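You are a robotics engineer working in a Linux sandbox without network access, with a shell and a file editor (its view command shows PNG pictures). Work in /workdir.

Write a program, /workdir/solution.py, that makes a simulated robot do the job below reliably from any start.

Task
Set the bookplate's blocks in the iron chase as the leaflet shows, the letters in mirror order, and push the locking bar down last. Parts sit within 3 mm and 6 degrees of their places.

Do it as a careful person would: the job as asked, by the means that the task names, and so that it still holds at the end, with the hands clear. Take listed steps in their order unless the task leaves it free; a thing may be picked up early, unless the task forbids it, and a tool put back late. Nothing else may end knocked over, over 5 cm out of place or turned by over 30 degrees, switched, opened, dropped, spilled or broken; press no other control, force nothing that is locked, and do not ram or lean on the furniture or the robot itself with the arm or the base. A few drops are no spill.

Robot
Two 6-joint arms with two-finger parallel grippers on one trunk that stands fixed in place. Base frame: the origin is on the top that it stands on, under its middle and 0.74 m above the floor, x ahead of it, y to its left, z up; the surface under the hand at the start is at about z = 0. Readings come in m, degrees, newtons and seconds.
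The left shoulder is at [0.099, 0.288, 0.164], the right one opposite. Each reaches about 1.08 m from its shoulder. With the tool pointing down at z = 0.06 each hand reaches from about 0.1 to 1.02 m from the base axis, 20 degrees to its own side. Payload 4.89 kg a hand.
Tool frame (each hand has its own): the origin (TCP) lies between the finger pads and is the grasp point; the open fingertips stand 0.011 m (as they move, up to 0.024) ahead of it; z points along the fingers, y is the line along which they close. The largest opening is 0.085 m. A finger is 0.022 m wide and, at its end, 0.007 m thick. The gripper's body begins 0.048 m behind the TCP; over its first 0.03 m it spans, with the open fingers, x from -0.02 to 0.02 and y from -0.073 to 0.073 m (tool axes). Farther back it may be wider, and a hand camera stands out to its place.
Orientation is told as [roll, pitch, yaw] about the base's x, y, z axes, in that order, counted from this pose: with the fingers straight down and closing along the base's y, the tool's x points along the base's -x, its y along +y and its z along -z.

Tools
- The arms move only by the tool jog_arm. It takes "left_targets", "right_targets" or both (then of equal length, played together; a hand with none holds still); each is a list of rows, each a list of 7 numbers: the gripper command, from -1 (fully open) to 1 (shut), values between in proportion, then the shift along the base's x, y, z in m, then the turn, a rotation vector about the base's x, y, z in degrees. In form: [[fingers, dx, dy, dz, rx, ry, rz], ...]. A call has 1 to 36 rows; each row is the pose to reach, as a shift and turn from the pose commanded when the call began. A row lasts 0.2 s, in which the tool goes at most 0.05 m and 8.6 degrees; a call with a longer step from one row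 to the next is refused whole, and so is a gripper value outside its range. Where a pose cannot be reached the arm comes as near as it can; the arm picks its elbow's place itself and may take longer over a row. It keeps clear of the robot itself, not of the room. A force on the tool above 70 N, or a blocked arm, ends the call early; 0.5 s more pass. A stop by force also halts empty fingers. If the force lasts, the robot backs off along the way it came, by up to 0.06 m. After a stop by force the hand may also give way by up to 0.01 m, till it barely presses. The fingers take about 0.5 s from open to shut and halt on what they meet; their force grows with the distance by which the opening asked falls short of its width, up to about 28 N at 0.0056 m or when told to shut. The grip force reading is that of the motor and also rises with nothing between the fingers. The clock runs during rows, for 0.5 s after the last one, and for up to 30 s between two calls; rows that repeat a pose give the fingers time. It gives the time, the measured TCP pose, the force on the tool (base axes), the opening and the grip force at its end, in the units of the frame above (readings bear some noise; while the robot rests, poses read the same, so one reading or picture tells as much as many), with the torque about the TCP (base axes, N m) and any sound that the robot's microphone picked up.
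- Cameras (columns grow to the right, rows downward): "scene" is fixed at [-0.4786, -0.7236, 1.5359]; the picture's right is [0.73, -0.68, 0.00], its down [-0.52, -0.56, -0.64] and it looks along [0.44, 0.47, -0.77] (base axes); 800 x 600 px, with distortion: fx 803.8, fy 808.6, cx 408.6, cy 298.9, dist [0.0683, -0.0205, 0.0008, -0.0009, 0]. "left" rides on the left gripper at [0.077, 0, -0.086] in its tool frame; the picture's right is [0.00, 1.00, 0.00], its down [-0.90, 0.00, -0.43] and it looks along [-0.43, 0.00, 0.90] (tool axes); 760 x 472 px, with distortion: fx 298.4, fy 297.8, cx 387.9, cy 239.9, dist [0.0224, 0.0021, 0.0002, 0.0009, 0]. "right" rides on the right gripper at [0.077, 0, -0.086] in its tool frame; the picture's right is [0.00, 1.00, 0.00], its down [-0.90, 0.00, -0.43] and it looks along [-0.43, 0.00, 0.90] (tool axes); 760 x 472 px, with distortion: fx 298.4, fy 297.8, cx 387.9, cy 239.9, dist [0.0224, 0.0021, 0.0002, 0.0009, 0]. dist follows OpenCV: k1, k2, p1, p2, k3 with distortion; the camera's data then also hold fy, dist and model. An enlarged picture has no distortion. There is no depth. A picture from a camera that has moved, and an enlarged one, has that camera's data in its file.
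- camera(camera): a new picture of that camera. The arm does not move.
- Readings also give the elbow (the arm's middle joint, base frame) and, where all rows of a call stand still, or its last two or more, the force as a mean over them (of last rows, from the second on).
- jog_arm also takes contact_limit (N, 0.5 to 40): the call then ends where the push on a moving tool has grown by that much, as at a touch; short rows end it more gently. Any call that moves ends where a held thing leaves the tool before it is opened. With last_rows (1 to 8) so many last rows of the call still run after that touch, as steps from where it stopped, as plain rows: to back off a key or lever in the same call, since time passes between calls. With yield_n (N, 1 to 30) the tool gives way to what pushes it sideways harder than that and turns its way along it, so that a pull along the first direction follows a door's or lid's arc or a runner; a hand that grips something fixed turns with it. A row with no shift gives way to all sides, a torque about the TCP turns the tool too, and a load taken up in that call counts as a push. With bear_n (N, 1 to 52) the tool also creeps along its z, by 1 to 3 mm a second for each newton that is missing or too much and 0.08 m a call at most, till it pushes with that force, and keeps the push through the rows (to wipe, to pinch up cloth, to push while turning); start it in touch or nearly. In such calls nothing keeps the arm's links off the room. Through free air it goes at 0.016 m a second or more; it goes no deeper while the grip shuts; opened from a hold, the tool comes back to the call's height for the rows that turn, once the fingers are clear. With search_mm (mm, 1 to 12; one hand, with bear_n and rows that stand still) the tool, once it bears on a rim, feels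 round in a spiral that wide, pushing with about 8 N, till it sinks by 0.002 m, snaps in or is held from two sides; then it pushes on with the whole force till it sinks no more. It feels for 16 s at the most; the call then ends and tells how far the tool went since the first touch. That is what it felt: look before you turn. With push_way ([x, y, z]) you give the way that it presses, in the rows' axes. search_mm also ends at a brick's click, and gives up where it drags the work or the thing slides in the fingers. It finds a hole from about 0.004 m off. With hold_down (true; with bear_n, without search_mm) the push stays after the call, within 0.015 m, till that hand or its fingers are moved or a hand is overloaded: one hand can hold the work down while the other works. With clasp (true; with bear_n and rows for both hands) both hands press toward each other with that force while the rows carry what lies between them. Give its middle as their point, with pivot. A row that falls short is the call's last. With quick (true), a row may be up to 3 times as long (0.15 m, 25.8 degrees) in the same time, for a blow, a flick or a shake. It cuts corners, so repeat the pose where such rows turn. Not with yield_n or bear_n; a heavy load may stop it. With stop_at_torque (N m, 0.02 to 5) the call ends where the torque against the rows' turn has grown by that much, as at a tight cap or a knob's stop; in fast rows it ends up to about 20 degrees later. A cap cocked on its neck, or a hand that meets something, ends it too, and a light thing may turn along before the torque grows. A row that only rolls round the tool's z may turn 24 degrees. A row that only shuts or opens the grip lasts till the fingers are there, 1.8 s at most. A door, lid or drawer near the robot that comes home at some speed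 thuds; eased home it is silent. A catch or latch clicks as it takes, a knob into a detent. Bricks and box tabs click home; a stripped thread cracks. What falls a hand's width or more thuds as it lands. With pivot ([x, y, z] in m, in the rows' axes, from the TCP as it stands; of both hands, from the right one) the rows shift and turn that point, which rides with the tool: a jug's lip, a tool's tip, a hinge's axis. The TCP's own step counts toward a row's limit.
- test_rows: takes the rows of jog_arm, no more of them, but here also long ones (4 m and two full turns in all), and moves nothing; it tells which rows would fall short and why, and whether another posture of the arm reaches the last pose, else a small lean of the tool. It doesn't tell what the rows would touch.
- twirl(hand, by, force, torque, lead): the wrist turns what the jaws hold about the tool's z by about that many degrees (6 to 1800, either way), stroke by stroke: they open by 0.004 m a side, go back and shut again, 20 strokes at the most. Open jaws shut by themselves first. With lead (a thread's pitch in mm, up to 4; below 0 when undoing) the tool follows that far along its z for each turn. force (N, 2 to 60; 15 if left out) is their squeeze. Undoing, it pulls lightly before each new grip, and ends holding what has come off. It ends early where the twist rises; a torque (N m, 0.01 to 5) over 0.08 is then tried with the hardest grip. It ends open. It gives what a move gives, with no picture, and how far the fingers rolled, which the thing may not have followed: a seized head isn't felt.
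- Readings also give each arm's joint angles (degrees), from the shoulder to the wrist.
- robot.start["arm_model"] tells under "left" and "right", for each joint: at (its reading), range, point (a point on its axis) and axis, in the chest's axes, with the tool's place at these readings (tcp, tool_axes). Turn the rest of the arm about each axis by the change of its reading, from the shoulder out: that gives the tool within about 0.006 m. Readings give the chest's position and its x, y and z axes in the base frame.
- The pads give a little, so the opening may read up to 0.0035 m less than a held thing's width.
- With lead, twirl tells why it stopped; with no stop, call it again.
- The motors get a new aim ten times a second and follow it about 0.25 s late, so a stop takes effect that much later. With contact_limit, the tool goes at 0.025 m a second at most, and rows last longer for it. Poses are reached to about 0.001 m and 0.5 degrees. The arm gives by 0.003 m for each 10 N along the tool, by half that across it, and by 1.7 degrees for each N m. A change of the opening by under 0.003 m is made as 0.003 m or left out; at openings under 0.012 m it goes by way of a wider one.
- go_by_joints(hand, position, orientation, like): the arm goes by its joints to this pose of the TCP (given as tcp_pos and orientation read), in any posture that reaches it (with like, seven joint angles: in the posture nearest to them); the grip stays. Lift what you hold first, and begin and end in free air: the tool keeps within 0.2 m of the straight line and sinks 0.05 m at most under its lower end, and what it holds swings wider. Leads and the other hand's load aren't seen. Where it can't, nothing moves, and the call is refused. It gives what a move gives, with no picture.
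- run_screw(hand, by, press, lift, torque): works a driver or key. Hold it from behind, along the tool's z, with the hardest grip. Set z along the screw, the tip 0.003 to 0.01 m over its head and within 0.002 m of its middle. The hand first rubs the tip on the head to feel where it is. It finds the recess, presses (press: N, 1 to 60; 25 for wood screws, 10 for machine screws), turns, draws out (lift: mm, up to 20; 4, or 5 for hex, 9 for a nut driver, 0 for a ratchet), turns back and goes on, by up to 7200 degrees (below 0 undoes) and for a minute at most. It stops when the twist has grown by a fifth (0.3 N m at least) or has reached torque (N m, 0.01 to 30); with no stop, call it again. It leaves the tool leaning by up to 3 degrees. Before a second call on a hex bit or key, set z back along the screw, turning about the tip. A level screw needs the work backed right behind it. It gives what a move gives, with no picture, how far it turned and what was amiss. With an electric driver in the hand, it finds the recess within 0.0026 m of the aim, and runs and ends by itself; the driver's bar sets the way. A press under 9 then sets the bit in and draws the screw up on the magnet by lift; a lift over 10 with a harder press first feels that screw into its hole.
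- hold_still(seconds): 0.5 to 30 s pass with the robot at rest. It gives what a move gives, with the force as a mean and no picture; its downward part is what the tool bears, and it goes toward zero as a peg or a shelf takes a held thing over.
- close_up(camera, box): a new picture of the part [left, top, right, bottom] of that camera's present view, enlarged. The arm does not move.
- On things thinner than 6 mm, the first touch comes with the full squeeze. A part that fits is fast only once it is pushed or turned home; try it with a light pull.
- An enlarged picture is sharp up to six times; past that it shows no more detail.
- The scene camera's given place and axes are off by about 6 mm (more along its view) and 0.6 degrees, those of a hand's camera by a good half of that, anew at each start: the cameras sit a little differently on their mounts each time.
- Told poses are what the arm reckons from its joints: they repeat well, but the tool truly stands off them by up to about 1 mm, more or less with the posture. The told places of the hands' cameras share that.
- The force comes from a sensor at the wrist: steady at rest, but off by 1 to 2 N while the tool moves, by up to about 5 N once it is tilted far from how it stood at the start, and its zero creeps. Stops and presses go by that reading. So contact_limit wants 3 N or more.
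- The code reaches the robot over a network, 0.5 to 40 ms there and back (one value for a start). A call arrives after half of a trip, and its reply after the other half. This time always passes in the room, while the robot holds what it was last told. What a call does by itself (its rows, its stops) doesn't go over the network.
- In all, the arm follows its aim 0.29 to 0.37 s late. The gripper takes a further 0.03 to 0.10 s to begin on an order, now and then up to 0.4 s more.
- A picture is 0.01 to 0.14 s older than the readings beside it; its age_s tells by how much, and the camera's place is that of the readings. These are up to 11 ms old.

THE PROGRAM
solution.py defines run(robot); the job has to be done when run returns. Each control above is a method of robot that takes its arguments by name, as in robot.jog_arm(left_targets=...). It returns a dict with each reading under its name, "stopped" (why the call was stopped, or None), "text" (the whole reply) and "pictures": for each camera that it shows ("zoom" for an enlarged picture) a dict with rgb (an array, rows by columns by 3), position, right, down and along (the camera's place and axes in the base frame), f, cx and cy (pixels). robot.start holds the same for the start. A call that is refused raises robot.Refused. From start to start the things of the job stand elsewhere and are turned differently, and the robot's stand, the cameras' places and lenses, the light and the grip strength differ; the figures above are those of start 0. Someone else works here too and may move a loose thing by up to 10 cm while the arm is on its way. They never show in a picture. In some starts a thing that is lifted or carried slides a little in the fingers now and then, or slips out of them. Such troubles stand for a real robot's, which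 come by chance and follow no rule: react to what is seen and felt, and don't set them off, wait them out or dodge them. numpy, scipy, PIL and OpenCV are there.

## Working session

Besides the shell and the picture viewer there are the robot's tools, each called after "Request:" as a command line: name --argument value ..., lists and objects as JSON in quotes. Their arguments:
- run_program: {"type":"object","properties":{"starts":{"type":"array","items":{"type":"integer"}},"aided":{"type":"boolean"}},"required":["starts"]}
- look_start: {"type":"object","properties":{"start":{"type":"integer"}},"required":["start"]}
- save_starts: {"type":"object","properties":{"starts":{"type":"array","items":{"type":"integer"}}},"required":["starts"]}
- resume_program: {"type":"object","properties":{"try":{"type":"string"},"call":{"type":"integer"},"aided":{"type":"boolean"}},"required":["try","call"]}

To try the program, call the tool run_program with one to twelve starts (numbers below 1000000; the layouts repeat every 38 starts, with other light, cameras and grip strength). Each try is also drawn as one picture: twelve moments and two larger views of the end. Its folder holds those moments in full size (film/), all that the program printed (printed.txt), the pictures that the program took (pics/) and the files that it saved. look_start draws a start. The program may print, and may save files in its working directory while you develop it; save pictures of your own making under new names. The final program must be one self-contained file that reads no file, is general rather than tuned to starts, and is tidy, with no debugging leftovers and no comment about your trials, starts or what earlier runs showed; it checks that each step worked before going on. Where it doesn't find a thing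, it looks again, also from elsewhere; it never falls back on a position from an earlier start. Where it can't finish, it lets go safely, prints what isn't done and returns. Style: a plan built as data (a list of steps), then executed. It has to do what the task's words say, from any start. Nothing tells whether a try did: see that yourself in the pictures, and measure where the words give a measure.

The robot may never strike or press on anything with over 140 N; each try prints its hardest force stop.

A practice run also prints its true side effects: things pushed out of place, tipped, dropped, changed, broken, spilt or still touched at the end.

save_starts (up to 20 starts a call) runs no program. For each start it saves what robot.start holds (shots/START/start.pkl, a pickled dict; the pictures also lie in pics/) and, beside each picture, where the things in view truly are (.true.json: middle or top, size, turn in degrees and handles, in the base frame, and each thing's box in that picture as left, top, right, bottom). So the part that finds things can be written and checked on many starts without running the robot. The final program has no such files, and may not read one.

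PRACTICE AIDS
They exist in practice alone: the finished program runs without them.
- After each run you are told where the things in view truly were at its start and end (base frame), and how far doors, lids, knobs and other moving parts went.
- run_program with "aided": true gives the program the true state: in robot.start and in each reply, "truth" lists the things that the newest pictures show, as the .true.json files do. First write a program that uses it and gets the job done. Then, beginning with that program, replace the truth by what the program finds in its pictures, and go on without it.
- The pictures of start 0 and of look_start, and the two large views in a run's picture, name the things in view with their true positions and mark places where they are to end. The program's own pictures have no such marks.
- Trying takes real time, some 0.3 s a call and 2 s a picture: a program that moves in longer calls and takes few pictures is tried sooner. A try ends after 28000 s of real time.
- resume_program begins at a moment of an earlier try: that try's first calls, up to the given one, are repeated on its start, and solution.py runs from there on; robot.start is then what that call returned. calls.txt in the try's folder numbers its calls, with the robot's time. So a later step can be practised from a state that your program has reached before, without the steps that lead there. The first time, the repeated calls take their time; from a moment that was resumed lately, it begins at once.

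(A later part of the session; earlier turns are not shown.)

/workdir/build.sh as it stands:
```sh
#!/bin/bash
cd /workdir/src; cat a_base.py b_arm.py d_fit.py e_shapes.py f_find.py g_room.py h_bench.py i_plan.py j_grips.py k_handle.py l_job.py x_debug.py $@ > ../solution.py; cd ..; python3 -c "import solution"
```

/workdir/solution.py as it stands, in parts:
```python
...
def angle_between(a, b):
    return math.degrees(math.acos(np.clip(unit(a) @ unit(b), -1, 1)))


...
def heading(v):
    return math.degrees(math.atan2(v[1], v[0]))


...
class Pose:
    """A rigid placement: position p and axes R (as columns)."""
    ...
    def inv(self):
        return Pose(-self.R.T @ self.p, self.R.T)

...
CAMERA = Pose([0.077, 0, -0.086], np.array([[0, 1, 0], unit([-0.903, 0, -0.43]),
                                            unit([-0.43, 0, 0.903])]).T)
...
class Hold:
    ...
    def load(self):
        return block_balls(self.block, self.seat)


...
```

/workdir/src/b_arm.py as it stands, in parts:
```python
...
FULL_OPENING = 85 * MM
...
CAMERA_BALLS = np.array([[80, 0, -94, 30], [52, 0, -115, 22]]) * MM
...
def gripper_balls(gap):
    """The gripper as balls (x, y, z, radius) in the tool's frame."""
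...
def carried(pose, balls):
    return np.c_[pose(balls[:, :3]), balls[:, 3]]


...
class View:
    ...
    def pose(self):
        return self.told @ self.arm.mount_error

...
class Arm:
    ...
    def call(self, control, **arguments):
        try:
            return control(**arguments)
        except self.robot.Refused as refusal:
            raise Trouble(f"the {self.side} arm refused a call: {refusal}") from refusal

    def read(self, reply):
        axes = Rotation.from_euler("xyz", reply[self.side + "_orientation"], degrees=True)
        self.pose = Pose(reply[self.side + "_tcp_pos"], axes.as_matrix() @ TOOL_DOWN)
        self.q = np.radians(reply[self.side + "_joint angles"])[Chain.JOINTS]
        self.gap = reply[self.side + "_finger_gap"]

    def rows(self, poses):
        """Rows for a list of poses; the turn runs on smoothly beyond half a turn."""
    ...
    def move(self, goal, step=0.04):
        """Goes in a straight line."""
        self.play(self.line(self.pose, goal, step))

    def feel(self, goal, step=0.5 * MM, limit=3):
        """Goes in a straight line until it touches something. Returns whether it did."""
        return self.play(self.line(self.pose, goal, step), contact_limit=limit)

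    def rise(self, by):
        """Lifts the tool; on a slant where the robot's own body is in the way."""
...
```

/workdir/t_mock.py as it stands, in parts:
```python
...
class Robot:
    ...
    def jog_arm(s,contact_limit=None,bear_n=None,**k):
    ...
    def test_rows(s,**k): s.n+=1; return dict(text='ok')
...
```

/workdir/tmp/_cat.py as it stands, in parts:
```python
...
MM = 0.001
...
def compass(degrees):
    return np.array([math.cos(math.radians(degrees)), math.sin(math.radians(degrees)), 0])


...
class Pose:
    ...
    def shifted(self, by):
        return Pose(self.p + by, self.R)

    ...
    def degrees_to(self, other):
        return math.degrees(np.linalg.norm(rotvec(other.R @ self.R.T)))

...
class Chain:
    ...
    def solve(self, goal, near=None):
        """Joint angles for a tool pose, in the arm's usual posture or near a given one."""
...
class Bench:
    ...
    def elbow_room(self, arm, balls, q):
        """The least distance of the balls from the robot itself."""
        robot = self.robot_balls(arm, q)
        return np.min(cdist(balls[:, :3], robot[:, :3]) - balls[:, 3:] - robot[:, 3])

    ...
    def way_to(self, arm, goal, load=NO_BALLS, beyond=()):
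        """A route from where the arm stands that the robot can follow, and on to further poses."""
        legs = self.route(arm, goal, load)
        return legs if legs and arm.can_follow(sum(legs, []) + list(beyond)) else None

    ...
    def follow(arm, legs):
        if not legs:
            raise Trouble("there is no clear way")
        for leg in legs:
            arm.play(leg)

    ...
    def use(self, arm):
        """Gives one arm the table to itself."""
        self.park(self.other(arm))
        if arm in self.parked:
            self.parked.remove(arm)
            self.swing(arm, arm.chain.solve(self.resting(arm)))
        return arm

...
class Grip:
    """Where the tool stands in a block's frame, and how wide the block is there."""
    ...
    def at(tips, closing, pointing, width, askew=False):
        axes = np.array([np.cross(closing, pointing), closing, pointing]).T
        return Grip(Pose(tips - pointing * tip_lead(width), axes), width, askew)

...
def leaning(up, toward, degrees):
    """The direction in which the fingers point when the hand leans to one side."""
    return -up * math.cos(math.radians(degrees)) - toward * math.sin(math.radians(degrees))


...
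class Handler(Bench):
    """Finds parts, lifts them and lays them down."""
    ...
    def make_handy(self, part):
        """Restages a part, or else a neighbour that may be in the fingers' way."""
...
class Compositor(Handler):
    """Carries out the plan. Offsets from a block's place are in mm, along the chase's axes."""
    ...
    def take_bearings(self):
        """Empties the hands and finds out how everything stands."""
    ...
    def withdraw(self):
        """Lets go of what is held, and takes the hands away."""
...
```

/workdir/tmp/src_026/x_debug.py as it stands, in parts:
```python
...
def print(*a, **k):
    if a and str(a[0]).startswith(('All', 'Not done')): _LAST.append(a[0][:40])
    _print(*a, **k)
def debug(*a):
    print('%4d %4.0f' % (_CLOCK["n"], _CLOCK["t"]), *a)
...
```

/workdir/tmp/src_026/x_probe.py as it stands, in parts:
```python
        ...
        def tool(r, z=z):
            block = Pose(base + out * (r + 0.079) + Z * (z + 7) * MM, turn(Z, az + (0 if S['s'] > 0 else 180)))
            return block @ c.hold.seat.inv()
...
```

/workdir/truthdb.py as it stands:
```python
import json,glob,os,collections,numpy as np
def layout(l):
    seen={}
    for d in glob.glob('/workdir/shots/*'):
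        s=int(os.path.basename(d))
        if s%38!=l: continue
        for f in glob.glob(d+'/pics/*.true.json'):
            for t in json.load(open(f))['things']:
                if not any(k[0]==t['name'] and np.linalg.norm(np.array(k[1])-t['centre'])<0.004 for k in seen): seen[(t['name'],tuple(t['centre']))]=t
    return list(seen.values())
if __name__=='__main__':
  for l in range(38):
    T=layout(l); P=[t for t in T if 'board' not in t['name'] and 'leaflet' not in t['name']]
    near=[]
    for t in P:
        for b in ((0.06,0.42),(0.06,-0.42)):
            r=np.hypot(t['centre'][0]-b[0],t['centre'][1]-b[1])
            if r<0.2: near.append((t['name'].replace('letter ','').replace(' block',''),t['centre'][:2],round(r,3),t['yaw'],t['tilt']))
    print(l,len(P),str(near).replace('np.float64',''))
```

```bash
cd /workdir && python3 truthdb.py | python3 -c "
import sys,re
for l in sys.stdin:
    k,n,rest=l.split(' ',2); near=[x for x in eval(rest) if x[2]<0.16]
    if near: print(k,n,near)
"; ls -d runs/*start10 runs/*start51 runs/*start13 runs/*start48; for r in $(ls -d runs/01[6-9]*start10 runs/02*start10 runs/*start51 2>/dev/null); do echo == $r; grep "restage\|blocked (\|draw out" $r/printed.txt | cut -c1-140| head; done
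```

```text
3 15 [('l', [0.2, 0.399], 0.142, -29.0, 0), ('i', [0.14, 0.329], 0.121, -14.0, 0)]
6 15 [('l', [0.196, 0.36], 0.149, -137.0, 21)]
7 15 [('locking bar', [0.128, -0.278], 0.157, -116.0, 0)]
9 14 [('locking bar', [0.13, -0.301], 0.138, -31.0, 3)]
10 15 [('i', [0.152, 0.372], 0.104, 118.0, 0)]
11 15 [('i', [0.175, 0.386], 0.12, -11.0, 0)]
12 15 [('locking bar', [0.178, -0.313], 0.159, -84.0, 0)]
13 15 [('i', [0.161, 0.393], 0.105, -155.0, 0)]
14 15 [('l', [0.207, 0.393], 0.149, -160.0, 21)]
15 14 [('locking bar', [0.09, -0.297], 0.127, -18.0, 4)]
16 14 [('locking bar', [0.152, -0.292], 0.158, -63.0, 0)]
17 14 [('l', [0.156, 0.384], 0.103, 0.0, 0)]
20 15 [('l', [0.202, 0.404], 0.143, -108.0, 90)]
22 14 [('l', [0.127, 0.285], 0.151, 70.0, 0)]
23 15 [('l', [0.161, 0.324], 0.139, -100.0, 0)]
25 14 [('locking bar', [0.105, -0.295], 0.133, 163.0, 4)]
26 15 [('i', [0.138, 0.327], 0.121, -166.0, 0)]
28 13 [('locking bar', [0.115, -0.301], 0.131, 171.0, 4)]
30 15 [('locking bar', [0.212, -0.388], 0.155, 87.0, 0)]
32 15 [('i', [0.178, 0.342], 0.141, -15.0, 0)]
33 14 [('locking bar', [0.162, -0.319], 0.144, 166.0, 4)]
34 15 [('l', [0.186, 0.375], 0.134, 50.0, 90)]
35 14 [('l', [0.161, 0.321], 0.141, 36.0, 0)]
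36 13 [('i', [0.147, 0.31], 0.14, 63.0, 24), ('locking bar', [0.117, -0.285], 0.147, -44.0, 5)]
37 14 [('l', [0.212, 0.391], 0.155, 4.0, 19)]
runs/010_start10
runs/012_start10
runs/013_start10
runs/014_start10
runs/015_start10
runs/016_start10
runs/018_start10
runs/019_start51
== runs/016_start10
 397  611 restage shifts I left lean 45 [0. 0. 1.] left 0 askew True
== runs/018_start10
 434  679 restage shifts I left lean 45 [0. 0. 1.] left 0 askew True
== runs/019_start51ls: cannot access 'runs/*start13': No such file or directory
ls: cannot access 'runs/*start48': No such file or directory
```

```bash
cd /workdir && cat src/x_resume.py src/x_probe.py; python3 - <<'EOF'
import json,glob,os,pickle,numpy as np
import solution as S
np.set_printoptions(precision=0,suppress=True,linewidth=160)
for r,I in (('027_start124',np.array([0.148,0.374,0.012])),('027_start127',np.array([0.161,0.393,0.012]))):
    print(r)
    for f in sorted(glob.glob(f'runs/{r}/pics/*_zoom.json')):
        d=json.load(open(f)); cam=S.Pose(d['position'],np.array([d['right'],d['down'],d['along']]).T); tool=cam@S.CAMERA.inv()
        if np.linalg.norm(tool.p-I)<0.07:
            print(os.path.basename(f),tool.p*1000,'lean %.0f toward %.0f'%(S.angle_between(tool.R[:,2],-S.Z),S.heading(-tool.R[:,2])),'closing %.0f'%S.heading(tool.R[:,1]),'cam',tool.R[:,0]*100)
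EOF
```

```text
_run0 = _run
def _run(robot):
    import glob, os
    st = _pickle.load(open('/workdir/shots/%d/start.pkl' % RESUME_START, 'rb'))
    s = dict(robot.start)
    print(sorted(s))
    for k in ('arm_model', 'pictures', 'chest position', 'chest axes'): s[k] = st[k]
    robot.start = s
    _run0(robot)

def _run(robot):
    c = Compositor(robot)
    for arm in c.arms:
        arm.rise(max(0.01, 0.34 - arm.pose.p[2]))
        arm.move(arm.pose.shifted(X * min(0.0, 0.55 - arm.pose.p[0])))
    c.take_bearings()
    S = {}
    def take(arm):
        part = c.find(BLOCKS['strip'])
        c.use(arm)
        for s in (1, -1):
            for k in (1, -1):
                grip = Grip.at(np.array([s * 50 * MM, 0, -1 * MM]), Y * k, -Z, 14 * MM)
                opening, q = c.approach(arm, part.pose @ grip.tool, grip.width, c.solids(but=part))
                legs = opening and c.way_down(arm, part.pose @ grip.tool, opening)
                if legs:
                    c.pick(arm, part, grip, legs); S['s'] = s
                    arm.rise(0.1)
                    return
    def probe(arm, az, z):
        base = c.other(arm).chain.base
        az = az * c.other(arm).sign
        out = compass(az)
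        def tool(r, z=z):
            block = Pose(base + out * (r + 0.079) + Z * (z + 7) * MM, turn(Z, az + (0 if S['s'] > 0 else 180)))
            return block @ c.hold.seat.inv()
        legs = c.way_to(arm, tool(0.145), c.hold.load, beyond=[tool(0.09)])
        if not legs: return debug('no way', az, z)
        c.follow(arm, legs)
        t = arm.feel(tool(0.06), 2 * MM)
        debug('probe', c.other(arm).side, 'az', az, 'z %d..%d' % (z, z + 14), t, 'r %.1f' % ((arm.pose.p - tool(0).p) @ out / MM))
        arm.move(tool(0.145), 10 * MM)
    for arm in c.arms[::-1]:
        todo = [(az, 50) for az in (45, 30, 15, 0, -12, -24, -36, -50, -62, -75, -90, -105)] + [(-23, z) for z in (80, 100, 120, 150, 190, 230)]
        fails = 0
        while todo and fails < 4:
            try:
                if not c.hold: take(arm)
                probe(arm, *todo[0]); todo.pop(0)
            except Trouble as t:
                debug('trouble', t); fails += 1
                c.take_bearings()
        try: c.clear_hands()
        except Trouble: c.take_bearings()
027_start124
478_zoom.json [168. 365.  64.] lean 45 toward -27 closing 63 cam [-63.  32.  71.]
027_start127
688_zoom.json [180. 391.  64.] lean 45 toward -11 closing 78 cam [-69.  15.  70.]
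763_zoom.json [178. 390.  68.] lean 45 toward -10 closing 80 cam [-70.  12.  71.]
814_zoom.json [181. 392.  69.] lean 45 toward -10 closing -100 cam [ 70. -13. -70.]
854_zoom.json [180. 392.  68.] lean 45 toward -11 closing -101 cam [ 70. -15. -70.]
895_zoom.json [180. 391.  69.] lean 45 toward -10 closing -101 cam [ 69. -14. -70.]
949_zoom.json [181. 391.  69.] lean 44 toward -10 closing -100 cam [ 70. -14. -70.]
```

```bash
cd /workdir && cat > src/x_near.py <<'EOF'

_pick0 = Handler.pick
def _loud_pick(self, arm, part, grip, legs):
    tool = part.pose @ grip.tool
    q = arm.chain.solve(tool)
    debug('PLAN', arm.side, tool.p / MM, 'lean %.0f toward %.0f' % (angle_between(tool.R[:, 2], -Z), heading(-tool.R[:, 2])), 'closing %.0f' % heading(tool.R[:, 1]), 'camz %.2f' % tool.R[2, 0], 'q', np.degrees(q),
          'elbow room %.0f' % (self.elbow_room(arm, carried(tool, np.r_[gripper_balls(FULL_OPENING * (1 - arm.fingers) / 2), CAMERA_BALLS]), q) / MM), 'open %.0f' % (FULL_OPENING * (1 - arm.fingers) / 2 / MM))
    jog = arm.jog
    def loud(poses, **o):
        reply = arm.call(arm.robot.jog_arm, **arm.rows(poses), **o); arm.read(reply)
        odd = [l for l in reply['text'].split('\n') if not re.match(r'(time|left_|right_|chest)', l) and l.strip()]
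        debug('   jog', len(poses), o, 'miss', (arm.pose.p - poses[-1].p) / MM, '%.1f deg' % arm.pose.degrees_to(poses[-1]), 'gap %.1f' % (arm.gap / MM), reply[arm.side + '_wrist_force'], np.degrees(arm.q), ' '.join(odd)[:400])
        return reply['stopped']
    arm.jog = loud
    try: return _pick0(self, arm, part, grip, legs)
    finally: del arm.jog
Handler.pick = _loud_pick
def _run(robot):
    c = Compositor(robot)
    for arm in c.arms:
        arm.rise(max(0.01, 0.34 - arm.pose.p[2]))
        arm.move(arm.pose.shifted(X * min(0.0, 0.55 - arm.pose.p[0])))
    c.take_bearings()
    reach = lambda p: min(np.linalg.norm((p.pose.p - a.chain.base)[:2]) for a in c.arms)
    for k in range(3):
        part = min(c.loose, key=reach)
        debug('NEAREST', part.block.name, part.pose.p / MM, 'r %.0f' % (reach(part) / MM))
        if reach(part) > 0.125: break
        c.upsets = k
        try: c.make_handy(part)
        except Trouble as t:
            debug('trouble', t); c.take_bearings()
    c.withdraw()
EOF
./build.sh x_near.py
```

```text
(no output)
```

Request:
run_program --starts '[127,124]' --aided true

```text
start 127: the program ran to its end; ended at 241 s after 158 calls; force stops 0; side effects: none; picture: runs/028_start127/film.png
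truly, at the start (base frame, m): iron chase middle [0.289, 0.036, 0.009], turned 170.0 degrees; letter e block middle [0.349, 0.276, 0.02], turned -131.0 degrees; letter x block middle [0.262, 0.189, 0.02], turned -51.0 degrees; blank space block middle [0.132, 0.238, 0.01], turned 55.0 degrees; letter l block middle [0.242, 0.361, 0.02], turned 38.0 degrees; letter i block middle [0.328, 0.218, 0.02], turned -24.0 degrees; letter b block middle [0.309, 0.333, 0.02], turned -48.0 degrees; letter r block middle [0.285, 0.276, 0.02], turned 18.0 degrees; letter i block middle [0.161, 0.393, 0.012], turned -155.0 degrees; letter s block middle [0.41, 0.32, 0.02], turned 79.0 degrees; fern block middle [0.338, -0.143, 0.02], turned -37.0 degrees; flower block middle [0.421, -0.124, 0.02], turned -92.0 degrees; flower block middle [0.426, -0.291, 0.017], turned 73.0 degrees; spacing strip middle [0.274, -0.186, 0.015], turned -90.0 degrees; locking bar middle [0.159, -0.263, 0.02], turned -60.0 degrees; bookplate leaflet middle [0.617, -0.048, 0.133], turned -92.0 degrees
truly, at the end (base frame, m): iron chase middle [0.289, 0.036, 0.009], turned 170.0 degrees; letter e block middle [0.349, 0.276, 0.02], turned -131.0 degrees; letter x block middle [0.262, 0.189, 0.02], turned -51.0 degrees; blank space block middle [0.132, 0.238, 0.01], turned 55.0 degrees; letter l block middle [0.242, 0.361, 0.02], turned 38.0 degrees; letter i block middle [0.328, 0.218, 0.02], turned -24.0 degrees; letter b block middle [0.309, 0.333, 0.02], turned -48.0 degrees; letter r block middle [0.285, 0.276, 0.02], turned 18.0 degrees; letter i block middle [0.161, 0.393, 0.012], turned -155.0 degrees; letter s block middle [0.41, 0.32, 0.02], turned 79.0 degrees; flower block middle [0.426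, -0.291, 0.017], turned 73.0 degrees; locking bar middle [0.159, -0.263, 0.02], turned -60.0 degrees; type board middle [0.325, 0.28, 0.004], turned -90.0 degrees
s body); the commanded pose is now the measured one
 158  241 END cpu 51 wall 227
..........................................................................................................................................................................................................................................................................................................................................................................................................................................................................................................................................................................................................................................................................................................................................................................................................................................................................................................................................................................................................................................................................................................................................................................................................................................................................................................................................................................................................................................................................................................................................................................................................................................................................................................................................................................................................................................................................................................................................................................................................................................................................................................................................................................................................................................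...................................................................................................................................................................................................................................................... END calls 158 []

start 124: the program ran to its end; ended at 271 s after 171 calls; force stops 0; side effects: none; picture: runs/028_start124/film.png
truly, at the start (base frame, m): iron chase middle [0.266, 0.038, 0.009], turned -87.0 degrees; letter e block middle [0.433, 0.238, 0.02], turned 47.0 degrees; letter x block middle [0.432, 0.368, 0.02], turned 126.0 degrees; blank space block middle [0.165, 0.256, 0.01], turned -131.0 degrees; letter l block middle [0.249, 0.318, 0.02], turned -107.0 degrees; letter i block middle [0.456, 0.316, 0.016], turned -89.0 degrees; letter b block middle [0.383, 0.182, 0.02], turned -53.0 degrees; letter r block middle [0.312, 0.231, 0.02], turned -155.0 degrees; letter s block middle [0.298, 0.172, 0.017], turned 159.0 degrees; fern block middle [0.347, -0.25, 0.02], turned 57.0 degrees; flower block middle [0.364, -0.132, 0.02], turned 178.0 degrees; flower block middle [0.453, -0.168, 0.02], turned 155.0 degrees; spacing strip middle [0.28, -0.2, 0.015], turned -92.0 degrees; locking bar middle [0.178, -0.28, 0.026], turned 41.0 degrees; bookplate leaflet middle [0.606, 0.04, 0.133], turned -91.0 degrees; block board middle [0.335, -0.2, 0.004], turned -90.0 degrees
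truly, at the end (base frame, m): iron chase middle [0.266, 0.038, 0.009], turned -87.0 degrees; letter e block middle [0.433, 0.238, 0.02], turned 47.0 degrees; letter x block middle [0.432, 0.368, 0.02], turned 126.0 degrees; blank space block middle [0.165, 0.256, 0.01], turned -131.0 degrees; letter l block middle [0.249, 0.318, 0.02], turned -107.0 degrees; letter i block middle [0.456, 0.316, 0.016], turned -89.0 degrees; letter b block middle [0.383, 0.182, 0.02], turned -53.0 degrees; letter r block middle [0.312, 0.231, 0.02], turned -155.0 degrees; letter i block middle [0.329, 0.326, 0.02], turned 62.0 degrees; letter s block middle [0.298, 0.172, 0.017], turned 159.0 degrees; fern block middle [0.347, -0.25, 0.02], turned 57.0 degrees; flower block middle [0.364, -0.132, 0.02], turned 178.0 degrees; flower block middle [0.453, -0.168, 0.02], turned 155.0 degrees; spacing strip middle [0.28, -0.2, 0.015], turned -92.0 degrees; locking bar middle [0.178, -0.28, 0.026], turned 41.0 degrees

 167  261 NEAREST bar [ 179.9 -279.8   12.4] r 184
 171  272 END cpu 55 wall 258
.......................................................................................................................................................................................................................................................................................................................................................................................................................................................................................................................................................................................................................................................................................................................................................................................................................................................................................................................................................................................................................................................................................................................................................................................................................................................................................................................................................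......................................................................................................................................................................................................................................................................................................................................................................................................................................................................................................................................................................................................................................................................................................................................................................................................................................................................................................................................................................................................................................................................................................................................... END calls 171 []
```

```bash
cd /workdir && for s in 127 124; do echo == $s; sed -n '/NEAREST/,$p' runs/028_start$s/printed.txt | grep -v '^\.\.\.\.' | cut -c1-420; done
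```

```text
== 127
 149  215 NEAREST I [161.8 393.5  10.3] r 105
 154  235 PLAN left [177.9 390.8  27.5] lean 45 toward -9 closing 81 camz 0.71 q [-15.9  -5.1 150.3 103.1 107.7 -18.6] elbow room 24 open 53
 154  235 pick _loud_pick I left lean 45 askew
 155  238    jog 13 {} miss [ 0.4 -0.3  0.4] 0.5 deg gap 53.0 [-1.1, 1.6, -0.5] [-16.3 -12.5 147.5  93.1 107.4 -18.8] left joints allow a turn about the tool's z of: [60.0, 0.0]
 156  238 hover I [-1.5  0.  -0.5] [-0.  -0.3  0.4] fit 0.68 like 0.88
 157  240    reply: stopped in row 6 (left hand): the arm was blocked (arm near the robot's body); the commanded pose is now the measured one | stops so far: 1 | {'left_tcp_pos': [0.1779, 0.3907, 0.0499], 'left_finger_gap': 0.053, 'right_tcp_pos': [-0.2816, -0.7277, 0.5002], 'right_finger_gap': 0.085}
 157  240    jog 13 {'contact_limit': 5} miss [ 0.  -0.1 22.4] 0.5 deg gap 53.0 [-1.3, 1.7, -0.3] [-16.4 -10.2 148.8  96.7 107.5 -18.9] left joints allow a turn about the tool's z of: [60.0, 0.0] stops so far: 1 stopped in row 6 (left hand): the arm was blocked (arm near the robot's body); the commanded pose is now the measured one
 157  240 trouble stopped in row 6 (left hand): the arm was blocked (arm near the robot's body); the commanded pose is now the measured one
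 158  241    reply: stopped in row 3 (left hand): the arm was blocked (arm near the robot's body); the commanded pose is now the measured one | stops so far: 2 | {'left_tcp_pos': [0.1777, 0.3907, 0.0625], 'left_finger_gap': 0.053, 'right_tcp_pos': [-0.2815, -0.7277, 0.5003], 'right_finger_gap': 0.085}
Traceback (most recent call last):
  File "solution.py", line 2540, in _run
    try: c.make_handy(part)
         ~~~~~~~~~~~~^^^^^^
  File "solution.py", line 2030, in make_handy
    and self.restage(other)):
        ~~~~~~~~~~~~^^^^^^^
  File "solution.py", line 2020, in restage
    self.pick(arm, part, transfer.grip, legs)
    ~~~~~~~~~^^^^^^^^^^^^^^^^^^^^^^^^^^^^^^^^
  File "solution.py", line 2525, in _loud_pick
    try: return _pick0(self, arm, part, grip, legs)
                ~~~~~~^^^^^^^^^^^^^^^^^^^^^^^^^^^^^
  File "solution.py", line 2474, in g
    return f(self, *a, **k)
  File "solution.py", line 1903, in pick
    touched = arm.feel(tool, 3 * MM, limit=5)
  File "solution.py", line 370, in feel
    return self.play(self.line(self.pose, goal, step), contact_limit=limit)
           ~~~~~~~~~^^^^^^^^^^^^^^^^^^^^^^^^^^^^^^^^^^^^^^^^^^^^^^^^^^^^^^^
  File "solution.py", line 349, in play
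    raise Trouble(stopped)
<run_path>.Trouble: stopped in row 6 (left hand): the arm was blocked (arm near the robot's body); the commanded pose is now the measured one

During handling of the above exception, another exception occurred:

Traceback (most recent call last):
  File "solution.py", line 2454, in run
    try: _run(_Spy(robot))
         ~~~~^^^^^^^^^^^^^
  File "solution.py", line 2542, in _run
    debug('trouble', t); c.take_bearings()
                         ~~~~~~~~~~~~~~~^^
  File "solution.py", line 2315, in take_bearings
    self.clear_hands()
    ~~~~~~~~~~~~~~~~^^
  File "solution.py", line 2045, in clear_hands
    arm.rise(max(0.0, 0.09 - arm.pose.p[2]))
    ~~~~~~~~^^^^^^^^^^^^^^^^^^^^^^^^^^^^^^^^
  File "solution.py", line 375, in rise
    self.move(self.pose.shifted(Z * by), 12 * MM)
    ~~~~~~~~~^^^^^^^^^^^^^^^^^^^^^^^^^^^^^^^^^^^^
  File "solution.py", line 366, in move
    self.play(self.line(self.pose, goal, step))
    ~~~~~~~~~^^^^^^^^^^^^^^^^^^^^^^^^^^^^^^^^^^
  File "solution.py", line 349, in play
    raise Trouble(stopped)
<run_path>.Trouble: stopped in row 3 (left hand): the arm was blocked (arm near the robot's body); the commanded pose is now the measured one
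 158  241 END cpu 51 wall 227
== 124
 149  218 NEAREST I [152.6 372.   10.3] r 104
 154  239 PLAN left [167.1 364.4  27.4] lean 45 toward -28 closing 62 camz 0.71 q [  0.2  -5.2 150.5 103.7 109.  -20.2] elbow room 25 open 53
 154  239 pick _loud_pick I left lean 45 askew
 155  242    jog 13 {} miss [ 0.3  1.1 -0. ] 0.1 deg gap 53.3 [1.5, 0.2, -1.0] [ -0.1 -12.5 147.8  93.9 109.1 -20.5] left joints allow a turn about the tool's z of: [0.0, -10.0]
 156  242 hover I [0.7 1.2 0.1] [ 0.9  0.6 -0.3] fit 0.93 like 0.85
 157  245    jog 13 {'contact_limit': 5} miss [ 0.3 -0.9 -0.6] 0.1 deg gap 53.3 [1.1, 1.2, -0.9] [  0.4  -5.1 150.5 103.9 108.8 -20.1] left joints allow a turn about the tool's z of: [10.0, -20.0]
 158  247    jog 3 {} miss [-0.2  0.5  0.1] 0.3 deg gap 34.8 [0.6, 0.9, -0.7] [  0.4  -4.9 150.4 103.8 109.  -19.9] left joints allow a turn about the tool's z of: [20.0, -60.0]
 158  247 gripped I gap 34.8 of 35.0
 159  249    jog 9 {'contact_limit': 8} miss [-0.   0.1  0.5] 0.0 deg gap 34.8 [0.7, 0.4, -1.4] [  2.3  -3.5 146.8 101.  107.7 -18.5] left joints allow a turn about the tool's z of: [150.0, -190.0]
 160  250    jog 3 {} miss [-0.1  0.  -0. ] 0.0 deg gap 34.8 [1.0, 0.7, -1.6] [  2.3  -7.3 145.3  95.7 107.7 -18.4] left joints allow a turn about the tool's z of: [150.0, -190.0]
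 167  261 put down I [340. 320.  18.] [0. 0. 1.]
 167  261 NEAREST bar [ 179.9 -279.8   12.4] r 184
 171  272 END cpu 55 wall 258
```

```bash
cd /workdir && cat > src/x_limit.py <<'EOF'

def _run(robot):
    c = Compositor(robot)
    for arm in c.arms:
        arm.rise(max(0.01, 0.34 - arm.pose.p[2]))
        arm.move(arm.pose.shifted(X * min(0.0, 0.55 - arm.pose.p[0])))
    base, az, first = c.arms[0].chain.base, 12, True
    for arm in c.arms:
        c.use(arm); arm.fingers = 1 - 2 * 0.045 / FULL_OPENING
        for lean, off, sense in itertools.product((30, 45, 60), (0, 35), (1, -1)):
            def tool(r, z=0.016):
                toward = compass(az + off)
                return Grip.at(base + compass(az) * r + Z * z, np.cross(Z, toward) * sense, leaning(Z, toward, lean), 0.035).tool
            tag = (arm.side, 'lean', lean, 'off', off, 'camz %.1f' % tool(0.1).R[2, 0])
            room = lambda r: c.elbow_room(arm, carried(tool(r), gripper_balls(0.045)), arm.chain.solve(tool(r), arm.q)) / MM
            cam = lambda r: c.elbow_room(arm, carried(tool(r), CAMERA_BALLS), arm.chain.solve(tool(r), arm.q)) / MM
            low = carried(tool(0.1), np.r_[gripper_balls(0.045), CAMERA_BALLS]); low = (low[:, 2] - low[:, 3]).min()
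            r0 = 0.2 if lean == 30 else 0.15
            try:
                legs = low > 0.002 and c.way_to(arm, tool(r0, 0.09), beyond=[tool(r0)])
                if not legs: debug(*tag, 'no way', 'low %.0f' % (low / MM)); continue
                c.follow(arm, legs)
                if arm.feel(tool(r0), 3 * MM): debug(*tag, 'touched going down'); arm.rise(0.08); continue
                rs = np.linspace(r0, 0.08, 36)
                text = robot.test_rows(**arm.rows([tool(r) for r in rs]))['text']
                m = re.search(r'rows? (\d+)', text)
                if first or not m: debug(text[:500]); first = False
                reply = robot.jog_arm(**arm.rows([tool(r) for r in rs]), contact_limit=3); arm.read(reply)
                r = 0.1 + (arm.pose.p - tool(0.1).p) @ compass(az)
                debug(*tag, 'test', m and '%.0f' % (rs[int(m[1]) - 1] / MM), 'real r %.0f' % (r / MM), (arm.pose.p - tool(r).p) / MM, '%.1f deg' % arm.pose.degrees_to(tool(r)),
                      'room grip %.0f cam %.0f' % (room(r), cam(r)), np.degrees(arm.q), (reply['stopped'] or '')[25:85], '|', text[:160])
                arm.move(tool(r0), 10 * MM); arm.move(tool(r0, 0.09))
            except Exception as t:
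                debug(*tag, 'trouble', repr(t))
                try: arm.move(arm.pose.shifted(compass(az) * 0.05 + Z * 0.05), 10 * MM)
                except Trouble: pass
    c.withdraw()
EOF
./build.sh x_limit.py
```

```text
(no output)
```

Request:
run_program --starts '[5]' --aided true

```text
start 5: the program ran to its end; ended at 193 s after 71 calls; force stops 0; side effects: none; picture: runs/029_start5/film.png
truly, at the start (base frame, m): iron chase middle [0.319, 0.048, 0.009], turned 6.0 degrees; letter e block middle [0.338, 0.299, 0.02], turned 96.0 degrees; letter x block middle [0.423, 0.296, 0.02], turned 114.0 degrees; blank space block middle [0.209, 0.249, 0.018], turned 162.0 degrees; letter l block middle [0.221, 0.401, 0.015], turned 163.0 degrees; letter i block middle [0.382, 0.247, 0.02], turned -62.0 degrees; letter b block middle [0.456, 0.349, 0.017], turned 95.0 degrees; letter r block middle [0.325, 0.342, 0.02], turned -99.0 degrees; letter i block middle [0.252, 0.336, 0.02], turned -124.0 degrees; letter s block middle [0.325, 0.218, 0.02], turned -95.0 degrees; fern block middle [0.333, -0.198, 0.02], turned -70.0 degrees; flower block middle [0.422, -0.149, 0.02], turned 130.0 degrees; flower block middle [0.352, -0.293, 0.02], turned 123.0 degrees; spacing strip middle [0.269, -0.215, 0.015], turned -77.0 degrees; locking bar middle [0.157, -0.28, 0.025], turned -20.0 degrees; bookplate leaflet middle [0.597, 0.095, 0.133], turned -89.0 degrees
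truly, at the end (base frame, m): iron chase middle [0.319, 0.048, 0.009], turned 6.0 degrees; letter e block middle [0.338, 0.299, 0.02], turned 96.0 degrees; letter x block middle [0.423, 0.296, 0.02], turned 114.0 degrees; letter i block middle [0.382, 0.247, 0.02], turned -62.0 degrees; letter b block middle [0.456, 0.349, 0.016], turned 95.0 degrees; letter r block middle [0.325, 0.342, 0.02], turned -99.0 degrees; locking bar middle [0.157, -0.28, 0.025], turned -20.0 degrees
67  184 right lean 60 off 35 camz -0.9 no way low -25
  71  192 END cpu 1 wall 125
.....................................................................................................................................................................................................................................................................................................................................................................................................................................................................................................................................................................................................................................................................................................................................................................................................................................................................................................................................................................................................................................................................................................................................................................................................................................................................................................................................................................................................................................................................................................................................................................................................................................................................................................................................................................................................................................................................................................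........................................................................................................................................................................................................................................................................................................................................................................................................................................................................................................................................................................................... END calls 71 []
```

```bash
cd /workdir && grep -v '^\.\.\.\.\|reply:' runs/029_start5/printed.txt | cut -c1-380
```

```text
  11   25 left hand would fall short: row 28, 29, 30, 31, 32, 33, 34, 35, 36 (row 28: the arm would meet the robot's body; short by 0.005 m and 0.0 degrees; no clear posture reaches the last pose from here)
  12   32 left lean 30 off 0 camz 0.5 trouble TypeError("unsupported operand type(s) for -: 'NoneType' and 'float'")
  19   53 left lean 30 off 0 camz -0.5 trouble TypeError("unsupported operand type(s) for -: 'NoneType' and 'float'")
  25   70 left lean 30 off 35 camz 0.5 test 149 real r 155 [ 0.2 -0.8 -0. ] 0.0 deg room grip 66 cam 7 [-57.2 -17.5 151.9 104.8  95.1  -8.8]  | left hand would fall short: row 16, 17, 18, 19, 20, 21, 22, 23, 24, 25, 26, 27, 28, 29, 30, 31, 32, 33, 34, 35, 36 (row 16: the arm would meet the robot's body;
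  27   73 left lean 30 off 35 camz -0.5 no way low 11
  32   88 left lean 45 off 0 camz 0.7 test 94 real r 98 [ 0.1 -0.3 -0.2] 0.3 deg room grip 29 cam 18 [-40.   -7.8 151.2 102.4 109.3 -20.6]  | left hand would fall short: row 29, 30, 31, 32, 33, 34, 35, 36 (row 29: the arm would meet the robot's body; short by 0.005 m and 0.0 degrees; no clear posture 
  40  110 left lean 45 off 0 camz -0.7 test 94 real r 98 [-0.   0.2 -0.7] 0.3 deg room grip 29 cam 139 [-40.2  -7.5 151.2 102.4 109.3 159.4]  | left hand would fall short: row 29, 30, 31, 32, 33, 34, 35, 36 (row 29: the arm would meet the robot's body; short by 0.004 m and 0.0 degrees; no clear posture 
  47  130 left lean 45 off 35 camz 0.7 test 106 real r 111 [ 0.1 -0.3 -0.5] 0.4 deg room grip 25 cam 4 [-61.9  -7.3 150.4  98.8 100.7 -10.6]  | left hand would fall short: row 23, 24, 25, 26, 27, 28, 29, 30, 31, 32, 33, 34, 35, 36 (row 23: the arm would meet the robot's body; short by 0.004 m and 0.0 de
  49  132 left lean 45 off 35 camz -0.7 no way low 9
  54  147 left lean 60 off 0 camz 0.9 test 88 real r 93 [-0.1  0.4 -0.6] 0.5 deg room grip 26 cam 50 [-36.9   8.5 145.   96.3 111.  -13.3]  | left hand would fall short: row 32, 33, 34, 35, 36 (row 32: the arm would meet the robot's body; short by 0.004 m and 0.0 degrees; no clear posture reaches the 
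  56  151 left lean 60 off 0 camz -0.9 no way low -25
  61  164 left lean 60 off 35 camz 0.9 test 100 real r 104 [-0.1  0.3 -0.1] 0.3 deg room grip 21 cam 36 [-61.2   8.4 144.7  93.9 102.1  -7.4]  | left hand would fall short: row 26, 27, 28, 29, 30, 31, 32, 33, 34, 35, 36 (row 26: the arm would meet the robot's body; short by 0.004 m and 0.0 degrees; no cl
  63  168 left lean 60 off 35 camz -0.9 no way low -25
  67  184 right lean 30 off 0 camz 0.5 no way low 11
  67  184 right lean 30 off 0 camz -0.5 no way low 11
  67  184 right lean 30 off 35 camz 0.5 no way low 11
  67  184 right lean 30 off 35 camz -0.5 no way low 11
  67  184 right lean 45 off 0 camz 0.7 no way low 9
  67  184 right lean 45 off 0 camz -0.7 no way low 9
  67  184 right lean 45 off 35 camz 0.7 no way low 9
  67  184 right lean 45 off 35 camz -0.7 no way low 9
  67  184 right lean 60 off 0 camz 0.9 no way low 7
  67  184 right lean 60 off 0 camz -0.9 no way low -25
  67  184 right lean 60 off 35 camz 0.9 no way low 7
  67  184 right lean 60 off 35 camz -0.9 no way low -25
  71  192 END cpu 1 wall 125
```

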